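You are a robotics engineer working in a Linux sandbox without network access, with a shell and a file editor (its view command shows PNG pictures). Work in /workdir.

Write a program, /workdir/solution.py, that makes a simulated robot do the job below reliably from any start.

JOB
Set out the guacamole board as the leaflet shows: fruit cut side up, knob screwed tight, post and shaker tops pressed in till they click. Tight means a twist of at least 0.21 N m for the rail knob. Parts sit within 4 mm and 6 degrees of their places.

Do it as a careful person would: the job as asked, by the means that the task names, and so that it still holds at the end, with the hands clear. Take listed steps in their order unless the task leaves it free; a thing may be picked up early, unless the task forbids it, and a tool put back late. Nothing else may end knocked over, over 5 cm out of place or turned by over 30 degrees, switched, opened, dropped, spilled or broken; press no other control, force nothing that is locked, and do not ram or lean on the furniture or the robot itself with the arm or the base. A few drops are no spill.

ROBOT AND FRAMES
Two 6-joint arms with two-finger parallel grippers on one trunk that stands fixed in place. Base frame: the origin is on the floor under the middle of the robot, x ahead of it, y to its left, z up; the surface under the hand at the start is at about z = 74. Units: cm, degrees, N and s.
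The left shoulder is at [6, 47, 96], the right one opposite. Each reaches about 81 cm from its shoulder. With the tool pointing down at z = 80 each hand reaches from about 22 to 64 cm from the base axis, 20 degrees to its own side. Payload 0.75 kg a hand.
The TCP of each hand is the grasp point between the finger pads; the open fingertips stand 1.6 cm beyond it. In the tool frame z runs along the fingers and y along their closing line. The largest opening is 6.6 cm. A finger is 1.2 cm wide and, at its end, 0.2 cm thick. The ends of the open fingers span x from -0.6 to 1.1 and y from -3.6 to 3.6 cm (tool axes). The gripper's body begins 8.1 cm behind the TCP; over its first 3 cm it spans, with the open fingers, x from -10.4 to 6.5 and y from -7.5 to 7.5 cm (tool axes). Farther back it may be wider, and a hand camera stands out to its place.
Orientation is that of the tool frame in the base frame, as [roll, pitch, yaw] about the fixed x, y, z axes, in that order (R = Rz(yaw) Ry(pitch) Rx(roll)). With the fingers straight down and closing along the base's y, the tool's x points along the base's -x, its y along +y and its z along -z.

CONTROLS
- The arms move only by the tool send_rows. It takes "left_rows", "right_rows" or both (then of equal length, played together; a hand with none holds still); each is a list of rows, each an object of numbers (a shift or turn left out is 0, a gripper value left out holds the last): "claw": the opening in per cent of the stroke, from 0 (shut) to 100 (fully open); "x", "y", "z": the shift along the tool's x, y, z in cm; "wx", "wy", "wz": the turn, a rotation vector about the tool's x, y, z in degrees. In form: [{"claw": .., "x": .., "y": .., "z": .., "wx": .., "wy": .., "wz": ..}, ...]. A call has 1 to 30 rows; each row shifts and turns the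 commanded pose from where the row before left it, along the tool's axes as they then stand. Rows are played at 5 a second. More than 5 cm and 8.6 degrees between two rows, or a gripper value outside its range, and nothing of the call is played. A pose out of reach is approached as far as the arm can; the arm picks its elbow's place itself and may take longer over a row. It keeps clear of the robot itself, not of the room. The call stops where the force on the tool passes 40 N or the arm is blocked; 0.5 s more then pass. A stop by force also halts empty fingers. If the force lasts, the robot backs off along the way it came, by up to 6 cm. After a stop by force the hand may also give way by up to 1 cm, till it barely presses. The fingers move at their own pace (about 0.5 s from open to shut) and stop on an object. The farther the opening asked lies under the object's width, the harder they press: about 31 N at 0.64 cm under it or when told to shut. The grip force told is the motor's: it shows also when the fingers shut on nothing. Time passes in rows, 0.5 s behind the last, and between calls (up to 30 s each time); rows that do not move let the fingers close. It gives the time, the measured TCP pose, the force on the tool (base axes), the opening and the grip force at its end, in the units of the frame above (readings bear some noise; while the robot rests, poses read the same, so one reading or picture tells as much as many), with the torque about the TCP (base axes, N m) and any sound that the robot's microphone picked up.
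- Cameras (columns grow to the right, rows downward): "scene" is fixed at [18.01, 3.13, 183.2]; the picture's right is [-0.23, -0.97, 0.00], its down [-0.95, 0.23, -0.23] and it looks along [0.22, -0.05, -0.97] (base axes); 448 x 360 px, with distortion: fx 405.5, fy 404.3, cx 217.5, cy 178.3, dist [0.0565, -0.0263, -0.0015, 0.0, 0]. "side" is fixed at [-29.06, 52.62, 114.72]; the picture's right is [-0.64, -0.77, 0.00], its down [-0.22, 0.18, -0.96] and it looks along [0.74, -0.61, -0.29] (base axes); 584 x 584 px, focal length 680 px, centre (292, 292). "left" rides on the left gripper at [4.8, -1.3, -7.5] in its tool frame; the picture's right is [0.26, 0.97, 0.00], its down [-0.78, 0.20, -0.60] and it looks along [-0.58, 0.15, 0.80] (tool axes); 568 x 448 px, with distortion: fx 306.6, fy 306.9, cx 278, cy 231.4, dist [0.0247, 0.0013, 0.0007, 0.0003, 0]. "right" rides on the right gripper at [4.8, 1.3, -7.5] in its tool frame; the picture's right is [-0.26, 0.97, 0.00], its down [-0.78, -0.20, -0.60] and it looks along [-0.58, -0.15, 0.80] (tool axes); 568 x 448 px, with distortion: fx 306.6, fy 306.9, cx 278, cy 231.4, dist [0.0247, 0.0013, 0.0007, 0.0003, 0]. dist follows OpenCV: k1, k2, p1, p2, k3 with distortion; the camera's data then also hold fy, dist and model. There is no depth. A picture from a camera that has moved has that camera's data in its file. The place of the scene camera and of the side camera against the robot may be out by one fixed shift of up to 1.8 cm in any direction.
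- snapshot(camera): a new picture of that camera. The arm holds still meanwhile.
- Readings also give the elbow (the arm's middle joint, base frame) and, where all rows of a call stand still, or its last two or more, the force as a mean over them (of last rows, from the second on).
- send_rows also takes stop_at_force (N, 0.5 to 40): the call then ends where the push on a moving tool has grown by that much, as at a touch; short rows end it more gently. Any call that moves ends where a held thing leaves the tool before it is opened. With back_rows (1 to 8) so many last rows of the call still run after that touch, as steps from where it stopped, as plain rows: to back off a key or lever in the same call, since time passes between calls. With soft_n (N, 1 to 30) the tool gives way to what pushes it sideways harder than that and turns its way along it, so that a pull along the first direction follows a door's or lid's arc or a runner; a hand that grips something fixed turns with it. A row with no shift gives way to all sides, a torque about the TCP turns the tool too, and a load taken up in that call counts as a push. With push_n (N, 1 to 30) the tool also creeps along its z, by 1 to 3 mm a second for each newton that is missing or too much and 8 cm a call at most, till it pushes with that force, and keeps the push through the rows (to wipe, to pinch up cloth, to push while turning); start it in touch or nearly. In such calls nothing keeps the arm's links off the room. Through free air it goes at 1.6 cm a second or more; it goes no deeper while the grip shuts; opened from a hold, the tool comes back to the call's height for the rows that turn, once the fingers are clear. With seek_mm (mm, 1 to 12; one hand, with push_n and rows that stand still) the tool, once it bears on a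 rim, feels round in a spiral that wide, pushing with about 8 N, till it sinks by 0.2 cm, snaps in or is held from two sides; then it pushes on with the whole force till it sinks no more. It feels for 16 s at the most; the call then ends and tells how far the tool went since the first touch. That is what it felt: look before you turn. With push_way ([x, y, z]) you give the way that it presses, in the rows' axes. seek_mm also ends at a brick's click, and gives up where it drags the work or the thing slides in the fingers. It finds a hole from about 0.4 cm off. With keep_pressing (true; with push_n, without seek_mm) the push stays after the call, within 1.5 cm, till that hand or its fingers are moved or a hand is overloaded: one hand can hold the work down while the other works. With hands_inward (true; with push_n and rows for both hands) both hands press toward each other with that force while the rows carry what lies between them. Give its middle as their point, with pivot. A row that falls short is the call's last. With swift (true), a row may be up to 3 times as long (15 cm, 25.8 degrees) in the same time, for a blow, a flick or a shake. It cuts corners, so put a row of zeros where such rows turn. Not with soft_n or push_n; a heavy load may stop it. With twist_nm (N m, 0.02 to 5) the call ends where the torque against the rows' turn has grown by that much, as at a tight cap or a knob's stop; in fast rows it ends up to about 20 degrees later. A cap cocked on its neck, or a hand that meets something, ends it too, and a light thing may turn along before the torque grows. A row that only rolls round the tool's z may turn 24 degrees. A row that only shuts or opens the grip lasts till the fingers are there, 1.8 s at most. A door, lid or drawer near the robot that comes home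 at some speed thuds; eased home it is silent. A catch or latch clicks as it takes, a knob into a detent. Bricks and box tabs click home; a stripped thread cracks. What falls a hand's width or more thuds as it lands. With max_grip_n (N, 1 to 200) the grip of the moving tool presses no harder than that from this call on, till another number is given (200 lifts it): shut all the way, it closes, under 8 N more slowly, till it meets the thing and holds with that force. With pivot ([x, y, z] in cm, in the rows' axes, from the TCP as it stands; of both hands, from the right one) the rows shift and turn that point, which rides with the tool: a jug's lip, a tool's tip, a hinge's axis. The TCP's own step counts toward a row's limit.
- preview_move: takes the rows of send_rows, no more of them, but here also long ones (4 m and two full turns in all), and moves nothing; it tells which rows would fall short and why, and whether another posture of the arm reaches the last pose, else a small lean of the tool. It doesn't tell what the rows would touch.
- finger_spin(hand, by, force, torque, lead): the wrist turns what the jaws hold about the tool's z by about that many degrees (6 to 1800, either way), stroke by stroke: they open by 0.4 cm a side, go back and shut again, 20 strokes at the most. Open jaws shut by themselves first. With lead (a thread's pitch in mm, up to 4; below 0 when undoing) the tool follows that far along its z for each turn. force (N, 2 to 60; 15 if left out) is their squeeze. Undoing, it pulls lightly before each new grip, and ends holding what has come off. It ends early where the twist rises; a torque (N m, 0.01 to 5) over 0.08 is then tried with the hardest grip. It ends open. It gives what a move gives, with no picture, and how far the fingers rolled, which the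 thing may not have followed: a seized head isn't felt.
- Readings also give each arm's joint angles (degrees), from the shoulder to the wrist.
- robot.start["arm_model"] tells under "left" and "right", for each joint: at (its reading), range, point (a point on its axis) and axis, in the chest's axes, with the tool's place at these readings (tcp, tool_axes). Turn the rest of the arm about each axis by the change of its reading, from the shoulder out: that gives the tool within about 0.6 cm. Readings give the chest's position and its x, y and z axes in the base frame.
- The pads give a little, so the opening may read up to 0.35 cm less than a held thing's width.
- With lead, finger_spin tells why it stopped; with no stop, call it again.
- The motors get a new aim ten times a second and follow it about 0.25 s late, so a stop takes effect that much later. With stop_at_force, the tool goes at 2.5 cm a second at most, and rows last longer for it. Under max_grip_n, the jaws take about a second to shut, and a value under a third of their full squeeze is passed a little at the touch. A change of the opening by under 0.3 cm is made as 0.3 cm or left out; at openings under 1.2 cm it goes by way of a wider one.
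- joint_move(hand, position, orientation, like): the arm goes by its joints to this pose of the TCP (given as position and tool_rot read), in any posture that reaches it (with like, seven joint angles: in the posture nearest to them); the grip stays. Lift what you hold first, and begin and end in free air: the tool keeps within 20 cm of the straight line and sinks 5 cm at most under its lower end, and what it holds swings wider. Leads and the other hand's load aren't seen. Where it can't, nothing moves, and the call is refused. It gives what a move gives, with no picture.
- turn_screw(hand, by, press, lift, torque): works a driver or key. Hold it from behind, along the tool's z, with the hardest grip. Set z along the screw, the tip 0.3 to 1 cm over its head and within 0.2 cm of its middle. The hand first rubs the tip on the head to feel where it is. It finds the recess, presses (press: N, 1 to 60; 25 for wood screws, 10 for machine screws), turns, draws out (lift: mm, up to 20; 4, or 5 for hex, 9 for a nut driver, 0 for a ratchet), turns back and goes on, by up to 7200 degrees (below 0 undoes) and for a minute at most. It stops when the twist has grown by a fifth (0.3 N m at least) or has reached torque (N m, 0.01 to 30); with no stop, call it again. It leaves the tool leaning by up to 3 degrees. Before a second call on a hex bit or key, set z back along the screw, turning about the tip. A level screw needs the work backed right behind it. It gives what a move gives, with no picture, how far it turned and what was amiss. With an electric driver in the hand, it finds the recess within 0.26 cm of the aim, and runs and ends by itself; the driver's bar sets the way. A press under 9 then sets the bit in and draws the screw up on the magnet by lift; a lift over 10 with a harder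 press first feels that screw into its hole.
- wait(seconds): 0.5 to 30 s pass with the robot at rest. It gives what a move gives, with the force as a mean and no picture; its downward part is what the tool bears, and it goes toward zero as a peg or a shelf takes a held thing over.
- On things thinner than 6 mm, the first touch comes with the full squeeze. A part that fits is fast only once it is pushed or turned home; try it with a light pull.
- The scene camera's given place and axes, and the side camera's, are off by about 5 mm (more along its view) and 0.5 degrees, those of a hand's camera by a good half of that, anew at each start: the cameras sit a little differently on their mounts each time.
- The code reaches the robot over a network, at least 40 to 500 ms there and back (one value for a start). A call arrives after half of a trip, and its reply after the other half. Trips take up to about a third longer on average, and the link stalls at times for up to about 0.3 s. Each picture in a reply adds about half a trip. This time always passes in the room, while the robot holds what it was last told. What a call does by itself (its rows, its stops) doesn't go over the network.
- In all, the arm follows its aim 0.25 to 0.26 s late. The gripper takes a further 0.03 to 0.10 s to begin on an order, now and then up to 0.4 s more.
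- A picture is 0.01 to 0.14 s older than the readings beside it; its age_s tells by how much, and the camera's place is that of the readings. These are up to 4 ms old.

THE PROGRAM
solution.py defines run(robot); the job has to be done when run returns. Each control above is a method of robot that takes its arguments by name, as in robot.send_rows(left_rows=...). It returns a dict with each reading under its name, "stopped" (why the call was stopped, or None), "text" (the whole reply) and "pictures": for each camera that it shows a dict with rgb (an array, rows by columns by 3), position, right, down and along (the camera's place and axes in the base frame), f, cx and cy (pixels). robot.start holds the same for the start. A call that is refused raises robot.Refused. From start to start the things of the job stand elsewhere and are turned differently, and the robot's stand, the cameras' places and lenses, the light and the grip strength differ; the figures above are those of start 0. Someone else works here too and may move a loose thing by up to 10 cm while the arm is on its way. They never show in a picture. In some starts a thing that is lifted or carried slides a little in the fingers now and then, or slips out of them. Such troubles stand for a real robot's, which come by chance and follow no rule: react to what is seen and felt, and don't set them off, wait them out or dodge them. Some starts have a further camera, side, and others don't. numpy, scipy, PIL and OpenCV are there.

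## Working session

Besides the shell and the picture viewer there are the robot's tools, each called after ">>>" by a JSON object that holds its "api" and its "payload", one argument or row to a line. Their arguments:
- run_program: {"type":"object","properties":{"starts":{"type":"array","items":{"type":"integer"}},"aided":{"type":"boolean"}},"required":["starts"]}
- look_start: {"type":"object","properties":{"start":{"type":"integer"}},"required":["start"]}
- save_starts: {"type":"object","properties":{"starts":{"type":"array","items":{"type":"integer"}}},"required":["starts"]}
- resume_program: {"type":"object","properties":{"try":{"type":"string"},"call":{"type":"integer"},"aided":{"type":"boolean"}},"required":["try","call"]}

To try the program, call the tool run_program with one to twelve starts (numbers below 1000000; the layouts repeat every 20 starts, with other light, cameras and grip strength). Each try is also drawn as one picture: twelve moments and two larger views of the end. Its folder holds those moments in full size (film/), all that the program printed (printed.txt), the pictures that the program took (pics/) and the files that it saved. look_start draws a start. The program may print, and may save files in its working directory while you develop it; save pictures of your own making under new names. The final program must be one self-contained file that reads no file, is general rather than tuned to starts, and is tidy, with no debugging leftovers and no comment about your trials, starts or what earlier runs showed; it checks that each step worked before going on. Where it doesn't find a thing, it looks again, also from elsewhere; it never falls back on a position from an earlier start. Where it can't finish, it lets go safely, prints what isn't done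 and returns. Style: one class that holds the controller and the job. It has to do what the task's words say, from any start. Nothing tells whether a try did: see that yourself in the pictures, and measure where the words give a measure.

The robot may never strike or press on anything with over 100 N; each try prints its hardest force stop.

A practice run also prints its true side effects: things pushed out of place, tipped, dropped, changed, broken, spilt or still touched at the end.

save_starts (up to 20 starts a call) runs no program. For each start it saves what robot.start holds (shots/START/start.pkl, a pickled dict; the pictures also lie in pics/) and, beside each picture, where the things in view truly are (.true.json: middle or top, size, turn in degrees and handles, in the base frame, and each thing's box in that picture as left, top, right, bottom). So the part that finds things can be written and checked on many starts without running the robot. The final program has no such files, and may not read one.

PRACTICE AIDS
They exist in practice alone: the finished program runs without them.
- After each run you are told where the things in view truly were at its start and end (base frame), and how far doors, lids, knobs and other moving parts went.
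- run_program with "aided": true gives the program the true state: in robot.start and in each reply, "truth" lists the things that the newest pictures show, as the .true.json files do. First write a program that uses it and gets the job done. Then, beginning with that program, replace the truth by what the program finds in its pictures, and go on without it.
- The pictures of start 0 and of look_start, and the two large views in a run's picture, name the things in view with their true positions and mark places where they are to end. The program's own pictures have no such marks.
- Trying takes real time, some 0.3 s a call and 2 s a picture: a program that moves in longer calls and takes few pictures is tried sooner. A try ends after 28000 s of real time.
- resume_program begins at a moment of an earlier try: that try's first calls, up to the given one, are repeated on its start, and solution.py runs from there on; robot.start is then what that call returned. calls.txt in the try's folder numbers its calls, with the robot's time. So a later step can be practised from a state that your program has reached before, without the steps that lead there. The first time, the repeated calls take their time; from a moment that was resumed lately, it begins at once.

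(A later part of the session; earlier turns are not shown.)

View /workdir/tmp/a.png

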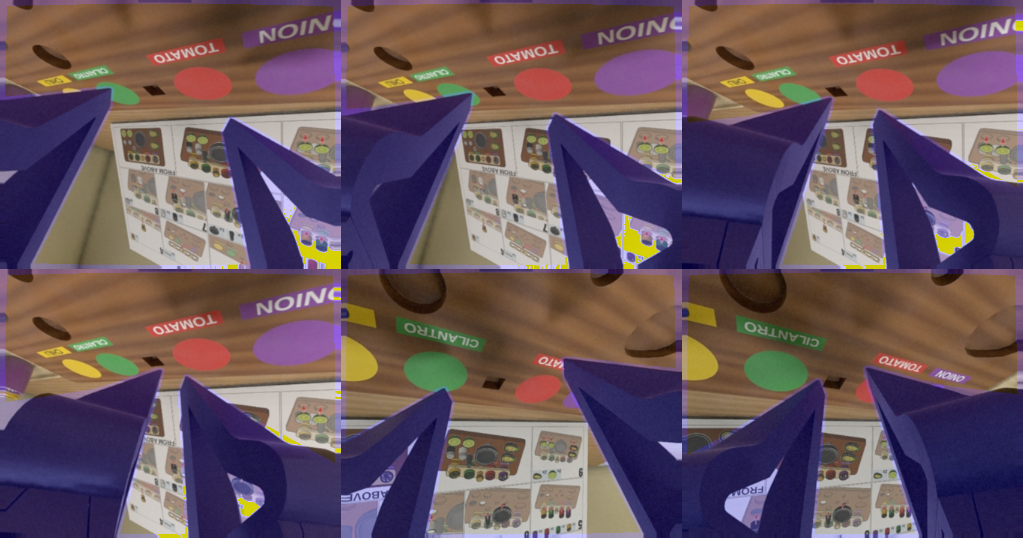

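```bash
cd /workdir && ls -la . src runs && cat build.py
```

```text
.:
total 132
drwxr-xr-x  9 agent agent  4096 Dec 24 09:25 .
drwxr-xr-x 22 root  root   4096 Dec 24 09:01 ..
-rwxr-xr-x  1 agent agent   494 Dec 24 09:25 build.py
drwxr-xr-x  2 agent agent  4096 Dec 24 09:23 cal
-rw-r--r--  1 agent agent  1403 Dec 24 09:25 dv.py
-rw-r--r--  1 agent agent  1426 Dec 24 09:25 exp.py
-rw-r--r--  1 agent agent  2120 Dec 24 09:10 explib.py
-rw-r--r--  1 agent agent 35166 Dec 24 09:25 lib.py
-rw-r--r--  1 agent agent   730 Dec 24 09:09 mont.py
drwxr-xr-x  2 agent agent  4096 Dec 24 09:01 pics
drwxr-xr-x  9 agent agent  4096 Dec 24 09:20 runs
drwxr-xr-x 22 agent agent  4096 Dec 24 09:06 shots
-rw-r--r--  1 agent agent 36594 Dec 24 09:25 solution.py
drwxr-xr-x  2 agent agent  4096 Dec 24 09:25 src
drwxr-xr-x  3 agent agent  4096 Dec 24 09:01 start0
drwxr-xr-x  2 agent agent  4096 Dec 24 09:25 tmp

runs:
total 36
drwxr-xr-x 9 agent agent 4096 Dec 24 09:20 .
drwxr-xr-x 9 agent agent 4096 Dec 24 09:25 ..
drwxr-xr-x 3 agent agent 4096 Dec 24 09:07 002_start3
drwxr-xr-x 4 agent agent 4096 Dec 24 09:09 003_start0
drwxr-xr-x 4 agent agent 4096 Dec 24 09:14 004_start0
drwxr-xr-x 4 agent agent 4096 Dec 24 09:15 004_start20
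drwxr-xr-x 4 agent agent 4096 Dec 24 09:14 004_start40
drwxr-xr-x 4 agent agent 4096 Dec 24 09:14 004_start60
drwxr-xr-x 4 agent agent 4096 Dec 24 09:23 005_start2

src:
total 52
drwxr-xr-x 2 agent agent  4096 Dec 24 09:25 .
drwxr-xr-x 9 agent agent  4096 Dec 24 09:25 ..
-rw-r--r-- 1 agent agent  4492 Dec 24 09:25 a_geo.py
-rw-r--r-- 1 agent agent  6774 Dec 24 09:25 b_shape.py
-rw-r--r-- 1 agent agent  6362 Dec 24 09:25 c_vis.py
-rw-r--r-- 1 agent agent 14788 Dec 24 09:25 d_ctl.py
-rw-r--r-- 1 agent agent  2750 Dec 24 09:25 dev.py
#!/usr/bin/env python3
import sys,glob
src=''.join(open(f).read() for f in sorted(glob.glob('/workdir/src/?_*.py')))
dev=src+open('/workdir/src/dev.py').read()
open('/workdir/lib.py','w').write(dev)
if 'final' in sys.argv:
    out=''.join(l for l in src.splitlines(True) if not l.rstrip().endswith('#DBG'))
else:
    out=dev+''.join('\n\n'+open(f).read() for f in sys.argv[1:] if f!='lib')
compile(out,'solution.py','exec')
if 'lib' not in sys.argv: open('/workdir/solution.py','w').write(out)
```

```bash
cd /workdir && cat src/a_geo.py src/b_shape.py
```

```text
"""Sets out the guacamole board as its leaflet shows.

Every part has a small solid model whose outline is fitted to the pictures. The board's own
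markings tell where the hands truly are, and the fingers' edges where their cameras sit.
Lengths are in cm, angles in degrees, poses are 4 x 4 matrices in the base frame.
"""
from itertools import product
from types import SimpleNamespace as Record

import cv2
import numpy as np
from numpy.linalg import inv, norm
from scipy.spatial.transform import Rotation

UP = np.array([0., 0., 1.])
SHOULDER = {'left': np.array([6., 47., 96.]), 'right': np.array([6., -47., 96.])}
UPPER_ARM, FOREARM, HAND = 30.594, 30., 20.
STROKE = 6.6


# ---------------------------------------------------------------- poses and arm kinematics

def rot(vector):
    return cv2.Rodrigues(np.radians(np.asarray(vector, float)))[0]


def rotvec(matrix):
    return Rotation.from_matrix(matrix[:3, :3]).as_rotvec(degrees=True)


def pose_of(position=(0, 0, 0), turn=(0, 0, 0)):
    """A pose from a position and a rotation (vector or matrix)."""
    pose = np.eye(4)
    pose[:3, :3] = turn[:3, :3] if np.ndim(turn) == 2 else rot(turn)
    pose[:3, 3] = position
    return pose


def level(position, yaw=0.):
    return pose_of(position, (0, 0, yaw))


def yaw_of(pose):
    return np.degrees(np.arctan2(pose[1, 0] - pose[0, 1], pose[0, 0] + pose[1, 1]))


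def tilt_of(pose):
    return np.degrees(np.arccos(np.clip(pose[2, 2], -1, 1)))


def wrap(angle, period=360.):
    return (angle + period / 2) % period - period / 2


def unit(vectors):
    return vectors / (norm(vectors, axis=-1, keepdims=True) + 1e-12)


def carry(pose, points):
    return np.asarray(points, float) @ pose[:3, :3].T + pose[:3, 3]


def shifted(pose, shift):
    return pose_of(pose[:3, 3] + shift, pose)


def twist(change, centre=np.zeros(3)):
    """The motion that turns by change[3:] about centre and shifts by change[:3]."""
    turn = rot(change[3:])
    return pose_of(centre - turn @ centre + change[:3], turn)


def difference(goal, pose):
    return np.r_[goal[:3, 3] - pose[:3, 3], rotvec(goal[:3, :3] @ pose[:3, :3].T)]


def tool_pose(position, yaw=0., lean=0., roll=0.):
    """The tool pointing down and leaning forward along yaw, then rolled about its own z."""
    return pose_of(position, rot((0, 0, yaw)) @ rot((0, 180 - lean, 0)) @ rot((0, 0, roll)))


def bearing(side, position):
    away = position[:2] - SHOULDER[side][:2]
    return np.degrees(np.arctan2(away[1], away[0]))


def joints_of(side, pose):
    """Waist, shoulder, elbow bend, forearm roll, wrist bend and hand roll for a tool pose."""
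    wrist = pose[:3, 3] - HAND * pose[:3, 2] - SHOULDER[side]
    far = norm(wrist)
    waist = np.arctan2(wrist[1], wrist[0])
    bend = np.arccos(np.clip((far**2 - UPPER_ARM**2 - FOREARM**2) / (2 * UPPER_ARM * FOREARM), -1, 1))
    rise = np.arcsin(wrist[2] / far) + np.arctan2(FOREARM * np.sin(bend), UPPER_ARM + FOREARM * np.cos(bend))
    hand = (rot((0, 0, np.degrees(waist))) @ rot((0, np.degrees(bend - rise) + 90, 0))).T @ pose[:3, :3]
    return np.degrees([waist, -rise, bend, np.arctan2(hand[1, 2], hand[0, 2]),
                       np.arccos(np.clip(hand[2, 2], -1, 1)), np.arctan2(hand[2, 1], -hand[2, 0])])


def chain(side, joints):
    """The tool pose, and each joint's axis and place."""
    pose, axes, places = pose_of(SHOULDER[side]), [], []
    for angle, axis, length in zip(joints, (2, 1, 1, 0, 1, 0), (0, UPPER_ARM, FOREARM, 0, HAND, 0)):
        axes.append(pose[:3, axis])
        places.append(pose[:3, 3])
        turn = rot(np.eye(3)[axis] * angle)
        pose = pose @ pose_of(turn[:, 0] * length, turn)
    return pose @ pose_of(turn=(0, 90, 0)), np.array(axes), np.array(places)


def joint_torques(side, joints, force):
    """What a force at the TCP asks of each joint (N m)."""
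    pose, axes, places = chain(side, joints)
    return (np.cross(pose[:3, 3] - places, force) * axes).sum(1) / 100


def weight_torques(side, joints, load):
    """What the arm's weight and a load (kg) ask of each joint (N m)."""
    pose, axes, places = chain(side, joints)
    lumps = ((2, places[1:3].mean(0), .8), (3, places[2:4].mean(0), .75),
             (6, carry(pose, (-1, 0, -11)), .9), (6, pose[:3, 3], load))
    torques = np.zeros(6)
    for count, place, mass in lumps:
        lever = place - places[:count]
        torques[:count] += .098 * mass * (lever[:, 0] * axes[:count, 1] - lever[:, 1] * axes[:count, 0])
    return torques


# ---------------------------------------------------------------- shapes of the parts

def circle(radius=1., centre=(0, 0), count=36):
    angles = np.arange(count) * 2 * np.pi / count
    return centre + radius * np.c_[np.cos(angles), np.sin(angles)]


def oblong(half_x=1., half_y=1., centre=(0, 0), corner=0.):
    angles = np.radians(np.linspace(0, 90, 7) if corner else [45])
    return centre + np.vstack([
        np.multiply(signs, (half_x - corner, half_y - corner))
        + corner * np.c_[np.cos(angles + k * np.pi / 2), np.sin(angles + k * np.pi / 2)]
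        for k, signs in enumerate(((1, 1), (-1, 1), (-1, -1), (1, -1)))])


def egg(half_x, half_y, centre=(0, 0), taper=.23, fullness=.1):
    """An avocado's outline, with the pointed end toward +y."""
    x, y = circle(count=48).T
    return centre + np.c_[half_x * x * (1 - taper * y + fullness * y * y), half_y * y]


def spread(starts, ends, spacing):
    """Points spread evenly along segments, with each one's direction and segment number."""
    counts = np.maximum(1, np.round(norm(ends - starts, axis=1) / spacing)).astype(int)
    which = np.repeat(np.arange(len(starts)), counts)
    share = np.concatenate([(np.arange(n) + .5) / n for n in counts])[:, None]
    return starts[which] + share * (ends - starts)[which], unit(ends - starts)[which], which


def piece(section, *profile, at=(0, 0), paint=None):
    """A convex section that is scaled by a profile of (scale, height) pairs."""
    scales, heights = np.array(profile, float).T
    sides = unit(np.roll(section, -1, 0) - section) @ np.array([[0, -1], [1, 0]])
    rings = np.array([np.c_[at + s * section, np.full(len(section), z)] for s, z in profile])
    return Record(at=np.array(at), scales=scales, heights=heights, rings=rings, sides=sides, paint=paint,
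                  extents=(sides * section).sum(1), round=np.ptp(norm(section, axis=1)) < 1e-6 and len(section) > 8)


def solid(*pieces, marks=(), spacing=.35, **facts):
    """A part's model: its pieces, the lines marked on its top, and all edges that may show."""
    edges, skin = [], []
    for p in pieces:
        onward = np.roll(p.rings, -1, 1)
        faces = unit(np.cross(onward[:-1] - p.rings[:-1], p.rings[1:] - p.rings[:-1]))
        lid = np.broadcast_to(UP, faces[:1].shape)
        stack = np.concatenate([-lid, faces, lid])
        for group in ((p.rings, onward, stack[:-1], stack[1:]),
                      (p.rings[:-1], p.rings[1:], faces, np.roll(faces, 1, 1))):
            starts, ends, one, other = (g.reshape(-1, 3) for g in group)
            points, ways, which = spread(starts, ends, spacing)
            edges.append(np.stack([points, ways, one[which], other[which]]))
    height = max(p.heights[-1] for p in pieces)
    for mark in marks:
        ring = np.c_[mark, np.full(len(mark), height)]
        points, ways, _ = spread(ring, np.roll(ring, -1, 0), min(spacing, .45))
        edges.append(np.stack([points, ways, UP + 0 * ways, UP + 0 * ways]))
    points, ways, one, other = np.concatenate(edges, 1)
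    corners = np.vstack([p.rings[:, ::1 + len(p.sides) // 18].reshape(-1, 3) for p in pieces])
    return Record(pieces=pieces, points=points, ways=ways, one=one, other=other, height=height, corners=corners,
                  sharp=((one * other).sum(1) < .8) | (one[:, 2] * other[:, 2] == 1),
                  radius=norm(corners[:, :2], axis=1).max(), **facts)


def distance(shape, points):
    """How far points (in the part's frame) lie outside the part; below zero inside."""
    nearest = np.inf
    for p in shape.pieces:
        flat, z = points[..., :2] - p.at, points[..., 2]
        scale = np.interp(z, p.heights, p.scales)
        if p.round:
            aside = np.hypot(flat[..., 0], flat[..., 1]) - scale
        else:
            aside = (flat @ p.sides.T - scale[..., None] * p.extents).max(-1)
        above = np.maximum(z - p.heights[-1], p.heights[0] - z)
        outside = np.hypot(np.maximum(aside, 0), np.maximum(above, 0))
        nearest = np.minimum(nearest, outside + np.minimum(np.maximum(aside, above), 0))
    return nearest


def outline(shape, pose, eye):
    """Points and directions of the edges that show from the eye."""
    sight = unit(carry(inv(pose), eye) - shape.points)
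    one, other = (sight * shape.one).sum(1) > 0, (sight * shape.other).sum(1) > 0
    shown = np.flatnonzero((one != other) | (shape.sharp & one))
    if len(shape.pieces) > 1:
        rays = shape.points[shown, None] + sight[shown, None] * np.geomspace(.08, 5, 14)[:, None]
        shown = shown[distance(shape, rays).min(1) > -.02]
    ways = np.where(shape.sharp[shown, None], shape.ways[shown],
                    unit(np.cross(shape.one[shown] + shape.other[shown], sight[shown])))
    return carry(pose, shape.points[shown]), ways @ pose[:3, :3].T


TABLE, TRAY, THICKNESS = 74., 74.5, 2.35
RAIL_X = 7.86
CUP_Y = {'onion cup': 10.95, 'tomato cup': 4.73, 'cilantro cup': -4.73, 'chili cup': -10.95}
POT_AT = {'salt pot': (-2.22, -10.03), 'pepper pot': (-2.22, -15.06)}
LIME_AT = ((-8.23, -8.83), (-8.23, -14.85))
AVOCADO_AT = ((-.8, 11.31), (-8.01, 11.31))
PESTLE_AT, MORTAR_AT = (1.59, -6.43), (-4.21, 0.)
FEET = -circle(3.01, count=3)
ROUND, SQUARE = circle(), oblong()

BOARD = solid(
    piece(oblong(11.51, 18.07, corner=1.6), (1, -THICKNESS), (1, 0)), spacing=1.,
    marks=[circle(2.33, (RAIL_X, y)) for y in CUP_Y.values()]
    + [oblong(.576, 2.635, (4.14, y)) for y in CUP_Y.values()]
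    + [oblong(.79, .79, (RAIL_X, 0)), circle(1.45, PESTLE_AT, 28)]
    + [circle(1.76, at) for at in POT_AT.values()] + [circle(2.14, at) for at in LIME_AT]
    + [circle(.985, MORTAR_AT + foot, 24) for foot in FEET] + [egg(2.18, 3.29, at) for at in AVOCADO_AT])

# Cuts through a finger: z, least and most x, and its inner and outer y from the fingertip's face.
FINGER = np.array([[1.55, -.16, .82, 0, .26], [-2, -1.43, 1.54, .36, 1.78], [-3, -1.8, 1.75, .46, 2.25],
                   [-4.4, -2.3, 2., .6, 3.5], [-6, -2.8, 2.3, .75, 3.6]])
CAMERA_MOUNT = {'left': pose_of((4.82, -1.27, -7.5), (-31.13, -24., 72.4)),
                'right': pose_of((4.82, 1.27, -7.5), (-25.66, -33.4, 100.78))}


def finger_cuts(width):
    """The corners of both fingers' cuts in the tool frame: finger, cut, corner, xyz."""
    return np.array([[[(x, sign * (width / 2 + y), z) for x in xs for y in ys]
                      for z, xs, ys in ((c[0], c[1:3], c[3:]) for c in FINGER)] for sign in (1, -1)])


def finger_edges(width):
    lines = np.array([[(.811, .014, 1.54), (-.153, .014, 1.54)], [(-.153, .014, 1.54), (-2.136, .561, -4)],
                      [(.811, .252, 1.54), (1.538, 1.773, -2)]]) + (0, width / 2, 0)
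    lines = np.vstack([lines, lines * (1, -1, 1)])
    return spread(lines[:, 0], lines[:, 1], .15)[:2]
```

```bash
cd /workdir && cat src/c_vis.py
```

```text
# ---------------------------------------------------------------- pictures

def make_view(picture):
    """A picture without distortion, as lightness and two hues, with its field of edge directions."""
    lens = np.array([[picture['f'], 0, picture['cx']], [0, picture.get('fy', picture['f']), picture['cy']], [0, 0, 1.]])
    rows, columns = picture['rgb'].shape[:2]
    maps = cv2.initUndistortRectifyMap(lens, np.array(picture.get('dist', np.zeros(5)), float), None, lens,
                                       (columns, rows), cv2.CV_32FC1)
    rgb = cv2.remap(cv2.GaussianBlur(np.float32(picture['rgb']), (0, 0), .8), *maps, cv2.INTER_CUBIC,
                    borderMode=cv2.BORDER_REPLICATE)
    mix = np.float32([[1 / 3, 1 / 3, 1 / 3], [1.2, -1.2, 0], [.4, .4, -.8]])
    colour = np.log(np.maximum(rgb, 0) + 12) @ mix.T
    across, down = cv2.Sobel(colour, -1, 1, 0, scale=1 / 8), cv2.Sobel(colour, -1, 0, 1, scale=1 / 8)
    xx, yy, xy = (across**2).sum(2), (down**2).sum(2), (across * down).sum(2)
    left, _, right = np.linalg.svd(np.array([picture['right'], picture['down'], picture['along']]).T)
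    pose = pose_of(picture['position'], left @ right)
    free = (np.minimum(*maps) > 3) & (maps[0] < columns - 4) & (maps[1] < rows - 4)
    return Record(lens=lens, pose=pose, told=pose, colour=colour, free=np.uint8(free),
                  rgb=rgb,  #DBG
                  field=np.dstack([xx - yy, 2 * xy]) / (xx + yy + .035**2)[..., None])


def rays(view, points):
    return (points - view.pose[:3, 3]) @ view.pose[:3, :3] @ view.lens.T


def pixels(view, points):
    ray = rays(view, points)
    return ray[..., :2] / np.maximum(ray[..., 2:], .05)


def sample(image, at, method=cv2.INTER_LINEAR):
    """An image's values at a list or a table of pixels; zero outside the image."""
    if not at.size:
        return np.zeros(at.shape[:-1] + image.shape[2:], image.dtype)
    table = np.float32(np.clip(at, -9, 9999)).reshape(len(at), -1, 2)
    return cv2.remap(image, table, None, method).reshape(at.shape[:-1] + image.shape[2:])


def trace(view, points, ways):
    """Pixels of edge points, and the edges' normals in the picture."""
    at = pixels(view, points)
    return at, unit(pixels(view, points + .01 * ways) - at) @ np.array([[0, 1], [-1, 0]])


def doubled(normals):
    return np.float32(np.c_[normals[:, 0]**2 - normals[:, 1]**2, 2 * normals.prod(1)])


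def blot(mask, view, points, margin=3):
    """Takes the convex hull of points out of a mask."""
    if rays(view, points)[:, 2].max() > 1:
        hull = cv2.convexHull(np.int32(np.round(np.clip(pixels(view, points), -20000, 20000))))
        cv2.fillConvexPoly(mask, hull, 0)
        cv2.polylines(mask, [hull], True, 0, 2 * margin)


def swept(view, image, points, shifts):
    """An image's values at points for each of many shifts: shift, point, channel."""
    ray = np.float32(rays(view, points)).T
    step = np.float32(shifts @ view.pose[:3, :3] @ view.lens.T).T[..., None]
    depth = np.maximum(ray[2] + step[2], 1)
    return cv2.remap(image, (ray[0] + step[0]) / depth, (ray[1] + step[1]) / depth, cv2.INTER_NEAREST)


def sweep(view, field, points, ways, shifts):
    """How well edges match the picture's, summed over their points, for each of many shifts."""
    return swept(view, field, points, shifts).reshape(len(shifts), -1) @ doubled(trace(view, points, ways)[1]).ravel()


def grid(*axes):
    return np.stack(np.meshgrid(*axes, indexing='ij'), -1).reshape(-1, len(axes))


def span(half, step):
    count = int(round(half / step))
    return np.arange(-count, count + 1) * step


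def nearest_edges(view, at, normals, window):
    """The offset of the likeliest edge along each normal, and how distinct that edge is (0 to 1)."""
    steps = np.arange(-window - 1, window + 1.01, .5)
    across = at[:, None] + steps[:, None] * normals[:, None]
    colours = sample(view.colour, across, cv2.INTER_CUBIC)
    slope = norm(colours[:, 2:] - colours[:, :-2], axis=2)
    aligned = (unit(sample(view.field, across[:, 2:-2])) * doubled(normals)[:, None]).sum(2)
    aligned = np.clip((aligned - .35) / .4, 0, 1)
    steps, before, here, after = steps[2:-2], slope[:, :-2], slope[:, 1:-1], slope[:, 2:]
    merit = (here >= before) * (here > after) * aligned * here / (here + .08) * np.exp(-.8 * (steps / window)**2)
    best = np.arange(len(at)), merit.argmax(1)
    before, here, after, found = before[best], here[best], after[best], merit[best] > 0
    offsets = steps[best[1]] + .25 * (before - after) / np.minimum(before - 2 * here + after, -1e-9)
    return np.where(found, offsets, 0), found * aligned[best] * here**2 / (here**2 + .03**2)


def fit(edges_of, pose, sights, slack, centre, windows=(6, 4, 3, 2, 2)):
    """Moves a pose till its edges lie on those in the pictures.

    sights are (view, mask) pairs, and slack is the expected error of the pose as a twist about centre.
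    """
    change, prior = np.zeros(6), np.diag(1 / np.square(slack))
    for window in windows:
        now, parts, total = twist(change, centre) @ pose, [], 0
        for view, mask in sights:
            points, ways = edges_of(now, view.pose[:3, 3])
            at, normals = trace(view, points, ways)
            seen = sample(mask, at, cv2.INTER_NEAREST) > 0
            total += len(seen)
            points, at, normals = points[seen], at[seen], normals[seen]
            pull = np.c_[normals, -(normals * at).sum(1)] @ view.lens @ view.pose[:3, :3].T / rays(view, points)[:, 2:]
            parts.append(np.c_[pull, np.radians(np.cross(points - centre - change[:3], pull)),
                               np.transpose(nearest_edges(view, at, normals, window))])
        table = np.vstack(parts)
        slopes, offsets, distinct, step = table[:, :6], table[:, 6], table[:, 7], np.zeros(6)
        for scale in (.8, .6, .45, .45, .45):
            weighted = slopes.T * distinct / (1 + ((offsets - slopes @ step) / (scale * window + .4))**2)**2
            step = np.linalg.solve(weighted @ slopes + prior, weighted @ offsets - prior @ change)
        change += step
    support = (distinct * np.exp(-((offsets - slopes @ step) / 1.6)**4)).sum()
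    return Record(pose=twist(change, centre) @ pose, change=change, firmness=weighted @ slopes, support=support,
                  quality=support / (len(table) + 2), seen=len(table) * len(sights) / total)
```

```bash
cd /workdir && cat src/d_ctl.py; cat dev.py 2>/dev/null || cat src/dev.py; cat exp.py
```

```text
# ---------------------------------------------------------------- the controller and the job

STIFFNESS = np.array([4.1, 4.1, 4.2, 1.5, 2., .6])     # N m for each degree that a joint is held back
SAG = np.array([0, .185, .16, .1, .1, 0])              # degrees for each N m of weight
STICK = np.array([.27, .2, .3, .3, .33, .4])           # degrees that a joint trails by friction,
STICK_BY_LOAD = np.array([0, .11, .14, 0, 0, 0])       # and as much more for each N m of weight
# Expected errors of an arm's readings: joint zeros, joint give, shift of the base, twist of the hand.
ARM_SLACK = np.r_[1., 1., 1.5, 3.5, 3., 3., [.08] * 4, [.5] * 3, [.05] * 3, [.25] * 3]


class Job:
    """Holds what is known of the arms and the parts, and works through the leaflet's steps."""

    def __init__(self, robot):
        self.robot = robot
        self.reading = robot.start
        self.things = []
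        self.errors = np.zeros(3 + 2 * len(ARM_SLACK))      # the board's x, y and yaw, then both arms' errors
        self.doubt = np.diag(np.r_[2., 2., 1., ARM_SLACK, ARM_SLACK]**2)
        self.left, self.right = self.arms = [
            Record(side=side, sign=sign, share=slice(3 + k * len(ARM_SLACK), 3 + (k + 1) * len(ARM_SLACK)),
                   told_mount=inv(self.read_pose(side)) @ make_view(robot.start['pictures'][side]).told,
                   mount=CAMERA_MOUNT[side], command=None, heading=np.zeros(6), trail=np.zeros((2, 6)),
                   held=None, grip=None, trim=np.zeros(6), trim_at=np.zeros(3), read=self.read_pose(side))
            for k, (side, sign) in enumerate((('left', 1), ('right', -1)))]

    # ------------------------------------------------------------ where the hands truly are

    def read_pose(self, side):
        turn = Rotation.from_euler('xyz', self.reading[side + '_tool_rot'], degrees=True).as_matrix()
        return pose_of(self.reading[side + '_position'], turn)

    def width(self, arm):
        return self.reading[arm.side + '_width']

    def board(self, errors=None):
        x, y, yaw = (self.errors if errors is None else errors)[:3]
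        return level((x, y, TABLE + THICKNESS), yaw)

    @staticmethod
    def weight(arm, joints):
        return weight_torques(arm.side, joints, arm.held.shape.mass if arm.held else 0.)

    def modelled(self, arm, errors):
        """The tool's true pose that the present reading stands for, given the arms' errors."""
        own, joints = errors[arm.share], joints_of(arm.side, arm.read)
        joints = joints + own[:6] + np.r_[0, own[6:10], 0] * self.weight(arm, joints)
        return shifted(chain(arm.side, joints)[0], own[10:13]) @ twist(own[13:])

    @staticmethod
    def trim(arm, pose):
        """What the last picture showed beyond the model; it fades with the distance from there."""
        return twist(arm.trim * np.exp(-(norm(pose[:3, 3] - arm.trim_at) / 8)**2), pose[:3, 3])

    def tool(self, arm):
        pose = self.modelled(arm, self.errors)
        return self.trim(arm, pose) @ pose

    def joints_for(self, arm, pose):
        """The joint readings at which the tool truly has this pose."""
        own = self.errors[arm.share]
        joints = joints_of(arm.side, shifted(inv(self.trim(arm, pose)) @ pose @ inv(twist(own[13:])), -own[10:13]))
        joints = joints - own[:6]
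        return joints - np.r_[0, own[6:10], 0] * self.weight(arm, joints)

    def leeway(self, arm, pose):
        """Degrees left to the nearest joint limit or stretched joint; below zero the pose is ruled out."""
        _, shoulder, elbow, forearm, wrist, roll = self.joints_for(arm, pose)
        return min(elbow - 20, 150 - elbow, shoulder + 130, 120 - abs(forearm), wrist - 10, 115 - wrist,
                   168 - abs(roll))

    def learn_errors(self, arm, tool, firmness):
        """A Kalman update of the board's place and the arms' errors from a tool pose seen against the board."""
        seen, errors = inv(self.board()) @ tool, self.errors
        noise = 4 * inv(firmness + 1e-4 * np.eye(6)) + np.diag([.04] * 3 + [.1] * 3)**2

        def miss(guess):
            return difference(self.board(guess) @ seen, self.modelled(arm, guess))

        for _ in range(2):
            now, slopes = miss(errors), np.zeros((6, len(errors)))
            for k in np.r_[:3, arm.share]:
                slopes[:, k] = (now - miss(errors + .01 * np.eye(len(errors))[k])) / .01
            gain = self.doubt @ slopes.T @ inv(slopes @ self.doubt @ slopes.T + noise)
            errors = self.errors + gain @ (now + slopes @ (errors - self.errors))
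        self.errors, self.doubt = errors, self.doubt - gain @ slopes @ self.doubt
        arm.trim = np.diag([.04] * 3 + [.1] * 3)**2 @ inv(noise) @ miss(errors)
        arm.trim_at = tool[:3, 3]

    # ------------------------------------------------------------ moving

    def call(self, control, **arguments):
        self.reading = getattr(self.robot, control)(**arguments)
        for arm in self.arms:
            arm.read = self.read_pose(arm.side)
        return self.reading

    def lead(self, arm, joints, heading):
        """How far each joint's command must lie from its aim, against weight and, when heading on, friction."""
        weight = self.weight(arm, joints)
        learnt = arm.trail[0] * (1 - heading) / 2 + arm.trail[1] * (1 + heading) / 2
        return heading * (STICK + STICK_BY_LOAD * abs(weight)) - SAG * weight + learnt

    def rest(self, arm):
        """Sets a known command under which the arm stays where it is."""
        joints = joints_of(arm.side, arm.read)
        arm.heading = np.zeros(6)
        command = chain(arm.side, joints + self.lead(arm, joints, arm.heading))[0]
        self.call('joint_move', hand=arm.side, position=command[:3, 3].tolist(),
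                  orientation=Rotation.from_matrix(command[:3, :3]).as_euler('xyz', degrees=True).tolist(),
                  like=list(self.reading[arm.side + '_joint angles']))
        arm.command = command

    def send(self, arm, commands, widths=None, **options):
        """Plays commanded poses (and openings) as rows. False if the robot stopped them."""
        rows = []
        for k, command in enumerate(commands):
            change = difference(command, arm.command)
            count = int(max(norm(change[:3]) / 4.9, norm(change[3:]) / 8.4)) + 1
            for _ in range(count):
                step = inv(arm.command) @ twist(change / count, arm.command[:3, 3]) @ arm.command
                values = np.round(np.r_[step[:3, 3], rotvec(step)], 4)
                rows.append(dict(zip(('x', 'y', 'z', 'wx', 'wy', 'wz'), values.tolist())))
                if widths is not None:
                    rows[-1]['claw'] = float(np.clip(100 * widths[min(k, len(widths) - 1)] / STROKE, 0, 100))
                arm.command = arm.command @ pose_of(values[:3], values[3:])
        for first in range(0, len(rows), 30):
            if self.call('send_rows', **{arm.side + '_rows': rows[first:first + 30]}, **options)['stopped']:
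                note('STOPPED', self.reading['stopped'])  #DBG
                self.rest(arm)
                return False
        return True

    def follow(self, arm, path, width=None, **options):
        """Takes the tool through true poses, one a row, with each joint led through its friction."""
        start = joints_of(arm.side, arm.read)
        aims = np.array([start] + [self.joints_for(arm, pose) for pose in path])
        beyond = joints_of(arm.side, arm.command) - start - self.lead(arm, start, arm.heading)
        commands, turned_at, farthest = [], start, start
        for aim in aims[1:]:
            turning = (abs(aim - farthest) > .05) & ((aim - farthest) * arm.heading <= 0)
            turned_at = np.where(turning, farthest, turned_at)
            arm.heading = np.where(turning, np.sign(aim - farthest), arm.heading)
            farthest = np.where((aim - farthest) * arm.heading > 0, aim, farthest)
            beyond = np.where(turning, 0, np.clip(beyond, -.5, .5))
            lead = self.lead(arm, aim, arm.heading) + beyond * np.exp(-abs(aim - start).max() / 10)
            commands.append(chain(arm.side, aim + lead)[0])
        if not self.send(arm, commands, None if width is None else [width], **options):
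            return False
        miss = aims[-1] - joints_of(arm.side, arm.read)
        trace_move(arm, aims[-1], aims[-1] - turned_at, lead + miss, self.weight(arm, aims[-1]), miss, aims[-1] - aims[-2])  #DBG
        if abs(miss).max() < 1.5:
            for joint in np.flatnonzero(abs(aims[-1] - turned_at) > 1):
                arm.trail[int(arm.heading[joint] > 0), joint] += .25 * np.clip(miss[joint], -.4, .4)
        return True

    @staticmethod
    def line(start, *goals, pace=3.5):
        """Poses along straight lines through the goals, about pace cm apart and closer at both ends."""
        stops = [start, *goals]
        changes = [difference(goal, pose) for pose, goal in zip(stops, goals)]
        marks = np.cumsum([0] + [max(norm(c[:3]) / pace, norm(c[3:]) / min(7.5, 4 * pace), 1e-6) for c in changes])
        count = int(np.ceil(marks[-1] + min(1.4, marks[-1])))
        speeds = np.minimum(1, np.minimum((np.arange(count) + 1) / 2, (np.arange(count)[::-1] + .8) / 2.5))
        path = []
        for mark in np.cumsum(speeds) / speeds.sum() * marks[-1]:
            leg = min(np.searchsorted(marks, mark) - 1, len(changes) - 1)
            share = (mark - marks[leg]) / (marks[leg + 1] - marks[leg])
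            path.append(twist(share * changes[leg], stops[leg][:3, 3]) @ stops[leg])
        return path

    def move(self, arm, *goals, pace=3.5, **options):
        return self.follow(arm, self.line(self.tool(arm), *goals, pace=pace), **options)

    def settle(self, arm, goal, within=.06, tries=4):
        """Nudges the tool to a pose nearby till it is within so many cm of it sideways."""
        for _ in range(tries):
            miss = difference(goal, self.tool(arm))
            note('   settle', miss)  #DBG
            if norm(miss[:2]) < within and abs(miss[2]) < 2.5 * within or not self.follow(arm, [goal]):
                break

    # ------------------------------------------------------------ looking

    def find_mount(self, arm, view):
        """Finds where the hand's camera sits, from the open fingers' edges in its picture."""
        points, ways = finger_edges(self.width(arm))
        view.pose = CAMERA_MOUNT[arm.side]
        shifts = grid(span(.7, .06), span(.7, .06), span(1.2, .12)) @ view.pose[:3, :3].T
        best = shifts[sweep(view, cv2.GaussianBlur(view.field, (0, 0), 1.5), points, ways, shifts).argmax()]
        found = fit(lambda pose, _: (carry(pose, points), ways), pose_of(best), [(view, view.free)],
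                    [.3] * 3 + [.2] * 3, view.pose[:3, 3])
        note('mount', arm.side, found.quality, found.pose[:3, 3])  #DBG
        if found.quality > .7:
            arm.mount = inv(found.pose) @ view.pose
        return found.quality > .7

    def mask_for(self, view, subject=None, pose=None):
        """The pixels in which nothing known hides the subject (by default the board) at this pose."""
        mask, eye = view.free.copy(), view.pose[:3, 3]
        return mask

    def fit_board(self, view, centre, starts, slack, windows):
        sights = [(view, self.mask_for(view))]
        return max((fit(lambda pose, eye: outline(BOARD, pose, eye), start, sights, slack, centre, windows)
                    for start in starts), key=lambda found: found.support)

    def board_guesses(self, view, poses, shifts, blur):
        """The few best matches of the board among some poses, each tried at many shifts."""
        field = cv2.GaussianBlur(view.field * self.mask_for(view)[..., None], (0, 0), blur)
        ranked = []
        for pose in poses:
            points, ways = outline(BOARD, pose, view.pose[:3, 3])
            scores = sweep(view, field, points[::3], ways[::3], shifts)
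            ranked.append((scores.max(), shifted(pose, shifts[scores.argmax()])))
        return [pose for _, pose in sorted(ranked, key=lambda entry: -entry[0])[:4]]

    def find_board(self, view):
        """Finds the board anywhere on the table in a picture from a fixed camera."""
        poses = [level((50, 0, TABLE + THICKNESS), yaw) for yaw in span(40, 2)]
        guesses = self.board_guesses(view, poses, grid(span(20, .4), span(30, .4), [0]), 1)
        found = self.fit_board(view, guesses[0][:3, 3], guesses, [1, 1, 1.5, .3, .3, 2], (3, 3, 2, 2))
        note('board', found.quality, found.seen, found.pose[:3, 3], yaw_of(found.pose))  #DBG
        return found.pose if found.quality > .35 else None

    def hand_view(self, arm, picture):
        """A hand camera's picture with its true pose, checked against the board wherever that shows."""
        view = make_view(picture)
        arm.read, arm.trim = view.told @ inv(arm.told_mount), np.zeros(6)
        view.pose = arm.mount
        for finger in finger_cuts(self.width(arm)):
            for cut in range(len(finger) - 1):
                blot(view.free, view, finger[cut:cut + 2].reshape(-1, 3), 4)
        tool = self.tool(arm)
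        view.pose, view.anchored, centre = tool @ arm.mount, False, tool[:3, 3]
        unsure = np.diag(self.doubt)[arm.share][3:6].sum() > 2
        slack = [1.] * 3 + [3.] * 3 if unsure else [.15] * 3 + [.4] * 3
        found = self.fit_board(view, centre, [self.board()], slack, (8, 5, 3, 2, 2))
        if found.seen > .2 and (unsure or found.quality < .55):
            turns = grid(*[span(6, 3) if unsure else span(1.5, 1.5)] * 3)
            poses = [twist(np.r_[0, 0, 0, turn], centre) @ self.board() for turn in turns]
            shifts = grid(span(3.5, .25), span(3.5, .25), [0]) if unsure else grid(*[span(1.5, .15)] * 2, span(.4, .4))
            other = self.fit_board(view, centre, self.board_guesses(view, poses, shifts, 2.5), [1.] * 3 + [3.] * 3,
                                   (12, 9, 7, 5, 4, 3, 2, 2))
            if other.quality > .55 and other.support > 1.1 * found.support:
                found = other
                self.doubt[:3, :3] += np.diag([.3, .3, .5])**2
        if found.quality > .55 and found.support > (100 if unsure else 40):
            view.anchored = True
            note('   innov', difference(self.board() @ inv(found.pose) @ tool, tool))  #DBG
            self.learn_errors(arm, self.board() @ inv(found.pose) @ tool, found.firmness)
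            view.pose = self.tool(arm) @ arm.mount
        note('  view', arm.side, view.anchored, 'q', found.quality, 'seen', found.seen, 'sup', found.support, unsure)  #DBG
        trace_view(self, view, picture, arm)  #DBG
        return view

    def look(self, arm):
        return self.hand_view(arm, self.robot.snapshot(camera=arm.side)['pictures'][arm.side])



# ======== development only
import pickle as _pk, time as _tm, traceback as _tb, os as _os
_LOG = Record(out=None, calls=0, time=0., moves=[], views=[], t0=_tm.time(), truth=None)
np.set_printoptions(suppress=True, precision=2, linewidth=220)


def note(*a):
    s = ' '.join(f'{x:.2f}' if isinstance(x, (float, np.floating)) else str(x) for x in a)
    print(f'[{_LOG.calls} {_LOG.time:.0f}s]', s, file=_LOG.out, flush=True)


def trace_move(arm, aim, run, err, weight, miss, last):
    _LOG.moves.append(dict(call=_LOG.calls, side=arm.side, aim=aim, run=run, err=err, weight=weight, miss=miss, last=last, heading=arm.heading.copy(), held=arm.held.name if arm.held else None))


def _things(job):
    return [{k: (v.copy() if isinstance(v, np.ndarray) else v) for k, v in vars(t).items() if not isinstance(v, Record)} for t in job.things]


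def trace_view(job, view, picture, arm):
    if _LOG.out is None: return
    p = {k: v for k, v in picture.items() if k != 'rgb'}
    p['png'] = cv2.imencode('.jpg', picture['rgb'], [cv2.IMWRITE_JPEG_QUALITY, 97, cv2.IMWRITE_JPEG_SAMPLING_FACTOR, cv2.IMWRITE_JPEG_SAMPLING_FACTOR_444])[1]
    view.entry = dict(call=_LOG.calls, side=arm.side if arm else 'scene', picture=p, pose=view.pose, board=job.board(), errors=job.errors.copy(),
                      width=job.width(arm) if arm else None, mount=arm.mount if arm else None, read=arm.read if arm else None, anchored=getattr(view, 'anchored', None),
                      things=_things(job), truth=_LOG.truth, held=arm.held.name if arm and arm.held else None)
    _LOG.views.append(view.entry)


def trace_things(job, view):
    if hasattr(view, 'entry'): view.entry['things'] = _things(job)


class _Proxy:
    def __init__(s, robot):
        s.r, s.start, s.Refused = robot, robot.start, robot.Refused

    def __getattr__(s, name):
        def f(**kw):
            r = getattr(s.r, name)(**kw)
            _LOG.calls += 1
            _LOG.time = r.get('time', _LOG.time)
            _LOG.truth = r.get('truth', _LOG.truth)
            extra = {k: v for k, v in r.items() if not k.startswith(('left_', 'right_', 'chest', 'left joints', 'right joints')) and k not in ('text', 'truth', 'pictures', 'time', 'taken', 'stopped')}
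            if extra: note('   EXTRA', name, extra)
            return r
        return f


def run(robot):
    _LOG.out = open('out.txt', 'w')
    _LOG.truth = robot.start.get('truth')
    try:
        _main(_Proxy(robot))
    except Exception:
        note(_tb.format_exc()); print('CRASH', _tb.format_exc()[-300:])
    finally:
        note('real', _tm.time() - _LOG.t0, 'cpu', _tm.process_time())
        _pk.dump(dict(moves=_LOG.moves, views=_LOG.views), open('log.pkl', 'wb'))


def _main(robot):
    Job(robot).run()
def _main(robot):
    j=Job(robot); note(_os.getcwd(),_os.path.exists('/workdir/NOTES.md'),_os.cpu_count())
    for a in j.arms:
        j.find_mount(a,make_view(robot.start['pictures'][a.side]))
        j.rest(a)
        p=np.array([12,22.*a.sign,98]); j.move(a,tool_pose(p,-50*a.sign))
    pic=robot.snapshot(camera='scene')['pictures']['scene']; v=make_view(pic); b=j.find_board(v)
    j.errors[:3]=b[0,3],b[1,3],yaw_of(b)
    for a in j.arms:
        s=a.sign
        for X,Y,z,yaw,lean in ((-18,10,92,-25,0),(-10,18,90,-65,10),(-24,27,94,0,0),(-20,39,94,-10,0),(-6,38,94,-25,5),(-4,27,93,10,15),(-4,16,92,15,20)):
            p=carry(j.board(),(X,s*Y,0)); p[2]=z
            while j.leeway(a,tool_pose(p,s*yaw,lean))<5: lean+=5
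            g=tool_pose(p,s*yaw,lean); j.move(a,g); note('miss',difference(g,j.tool(a))); j.look(a)
        for X,Y,z,dy,lean in ((7.86,4.7*s,80,0,45),(7.86,4.7*s,79,0,45),(7.86,4.7*s+.3,79,0,45),(7.6,4.7*s+.3,79,0,45),(-8,12*s,83,0,15),(-8,12*s,80,0,15)):
            p=carry(j.board(),(X,Y,0)); p[2]=z
            g=tool_pose(p,bearing(a.side,p)+dy,lean); j.move(a,g,pace=2); j.settle(a,g); j.look(a); note('miss',difference(g,j.tool(a)))
        p=np.array([12,22.*a.sign,98]); j.move(a,shifted(g,10*UP),tool_pose(p,-50*a.sign))
    v.pose=j.board()@inv(b)@v.pose; trace_view(j,v,pic,None)
    note(j.errors[:3]); note(j.errors[3:22]); note(j.errors[22:]); note(j.left.trail,j.right.trail)
```

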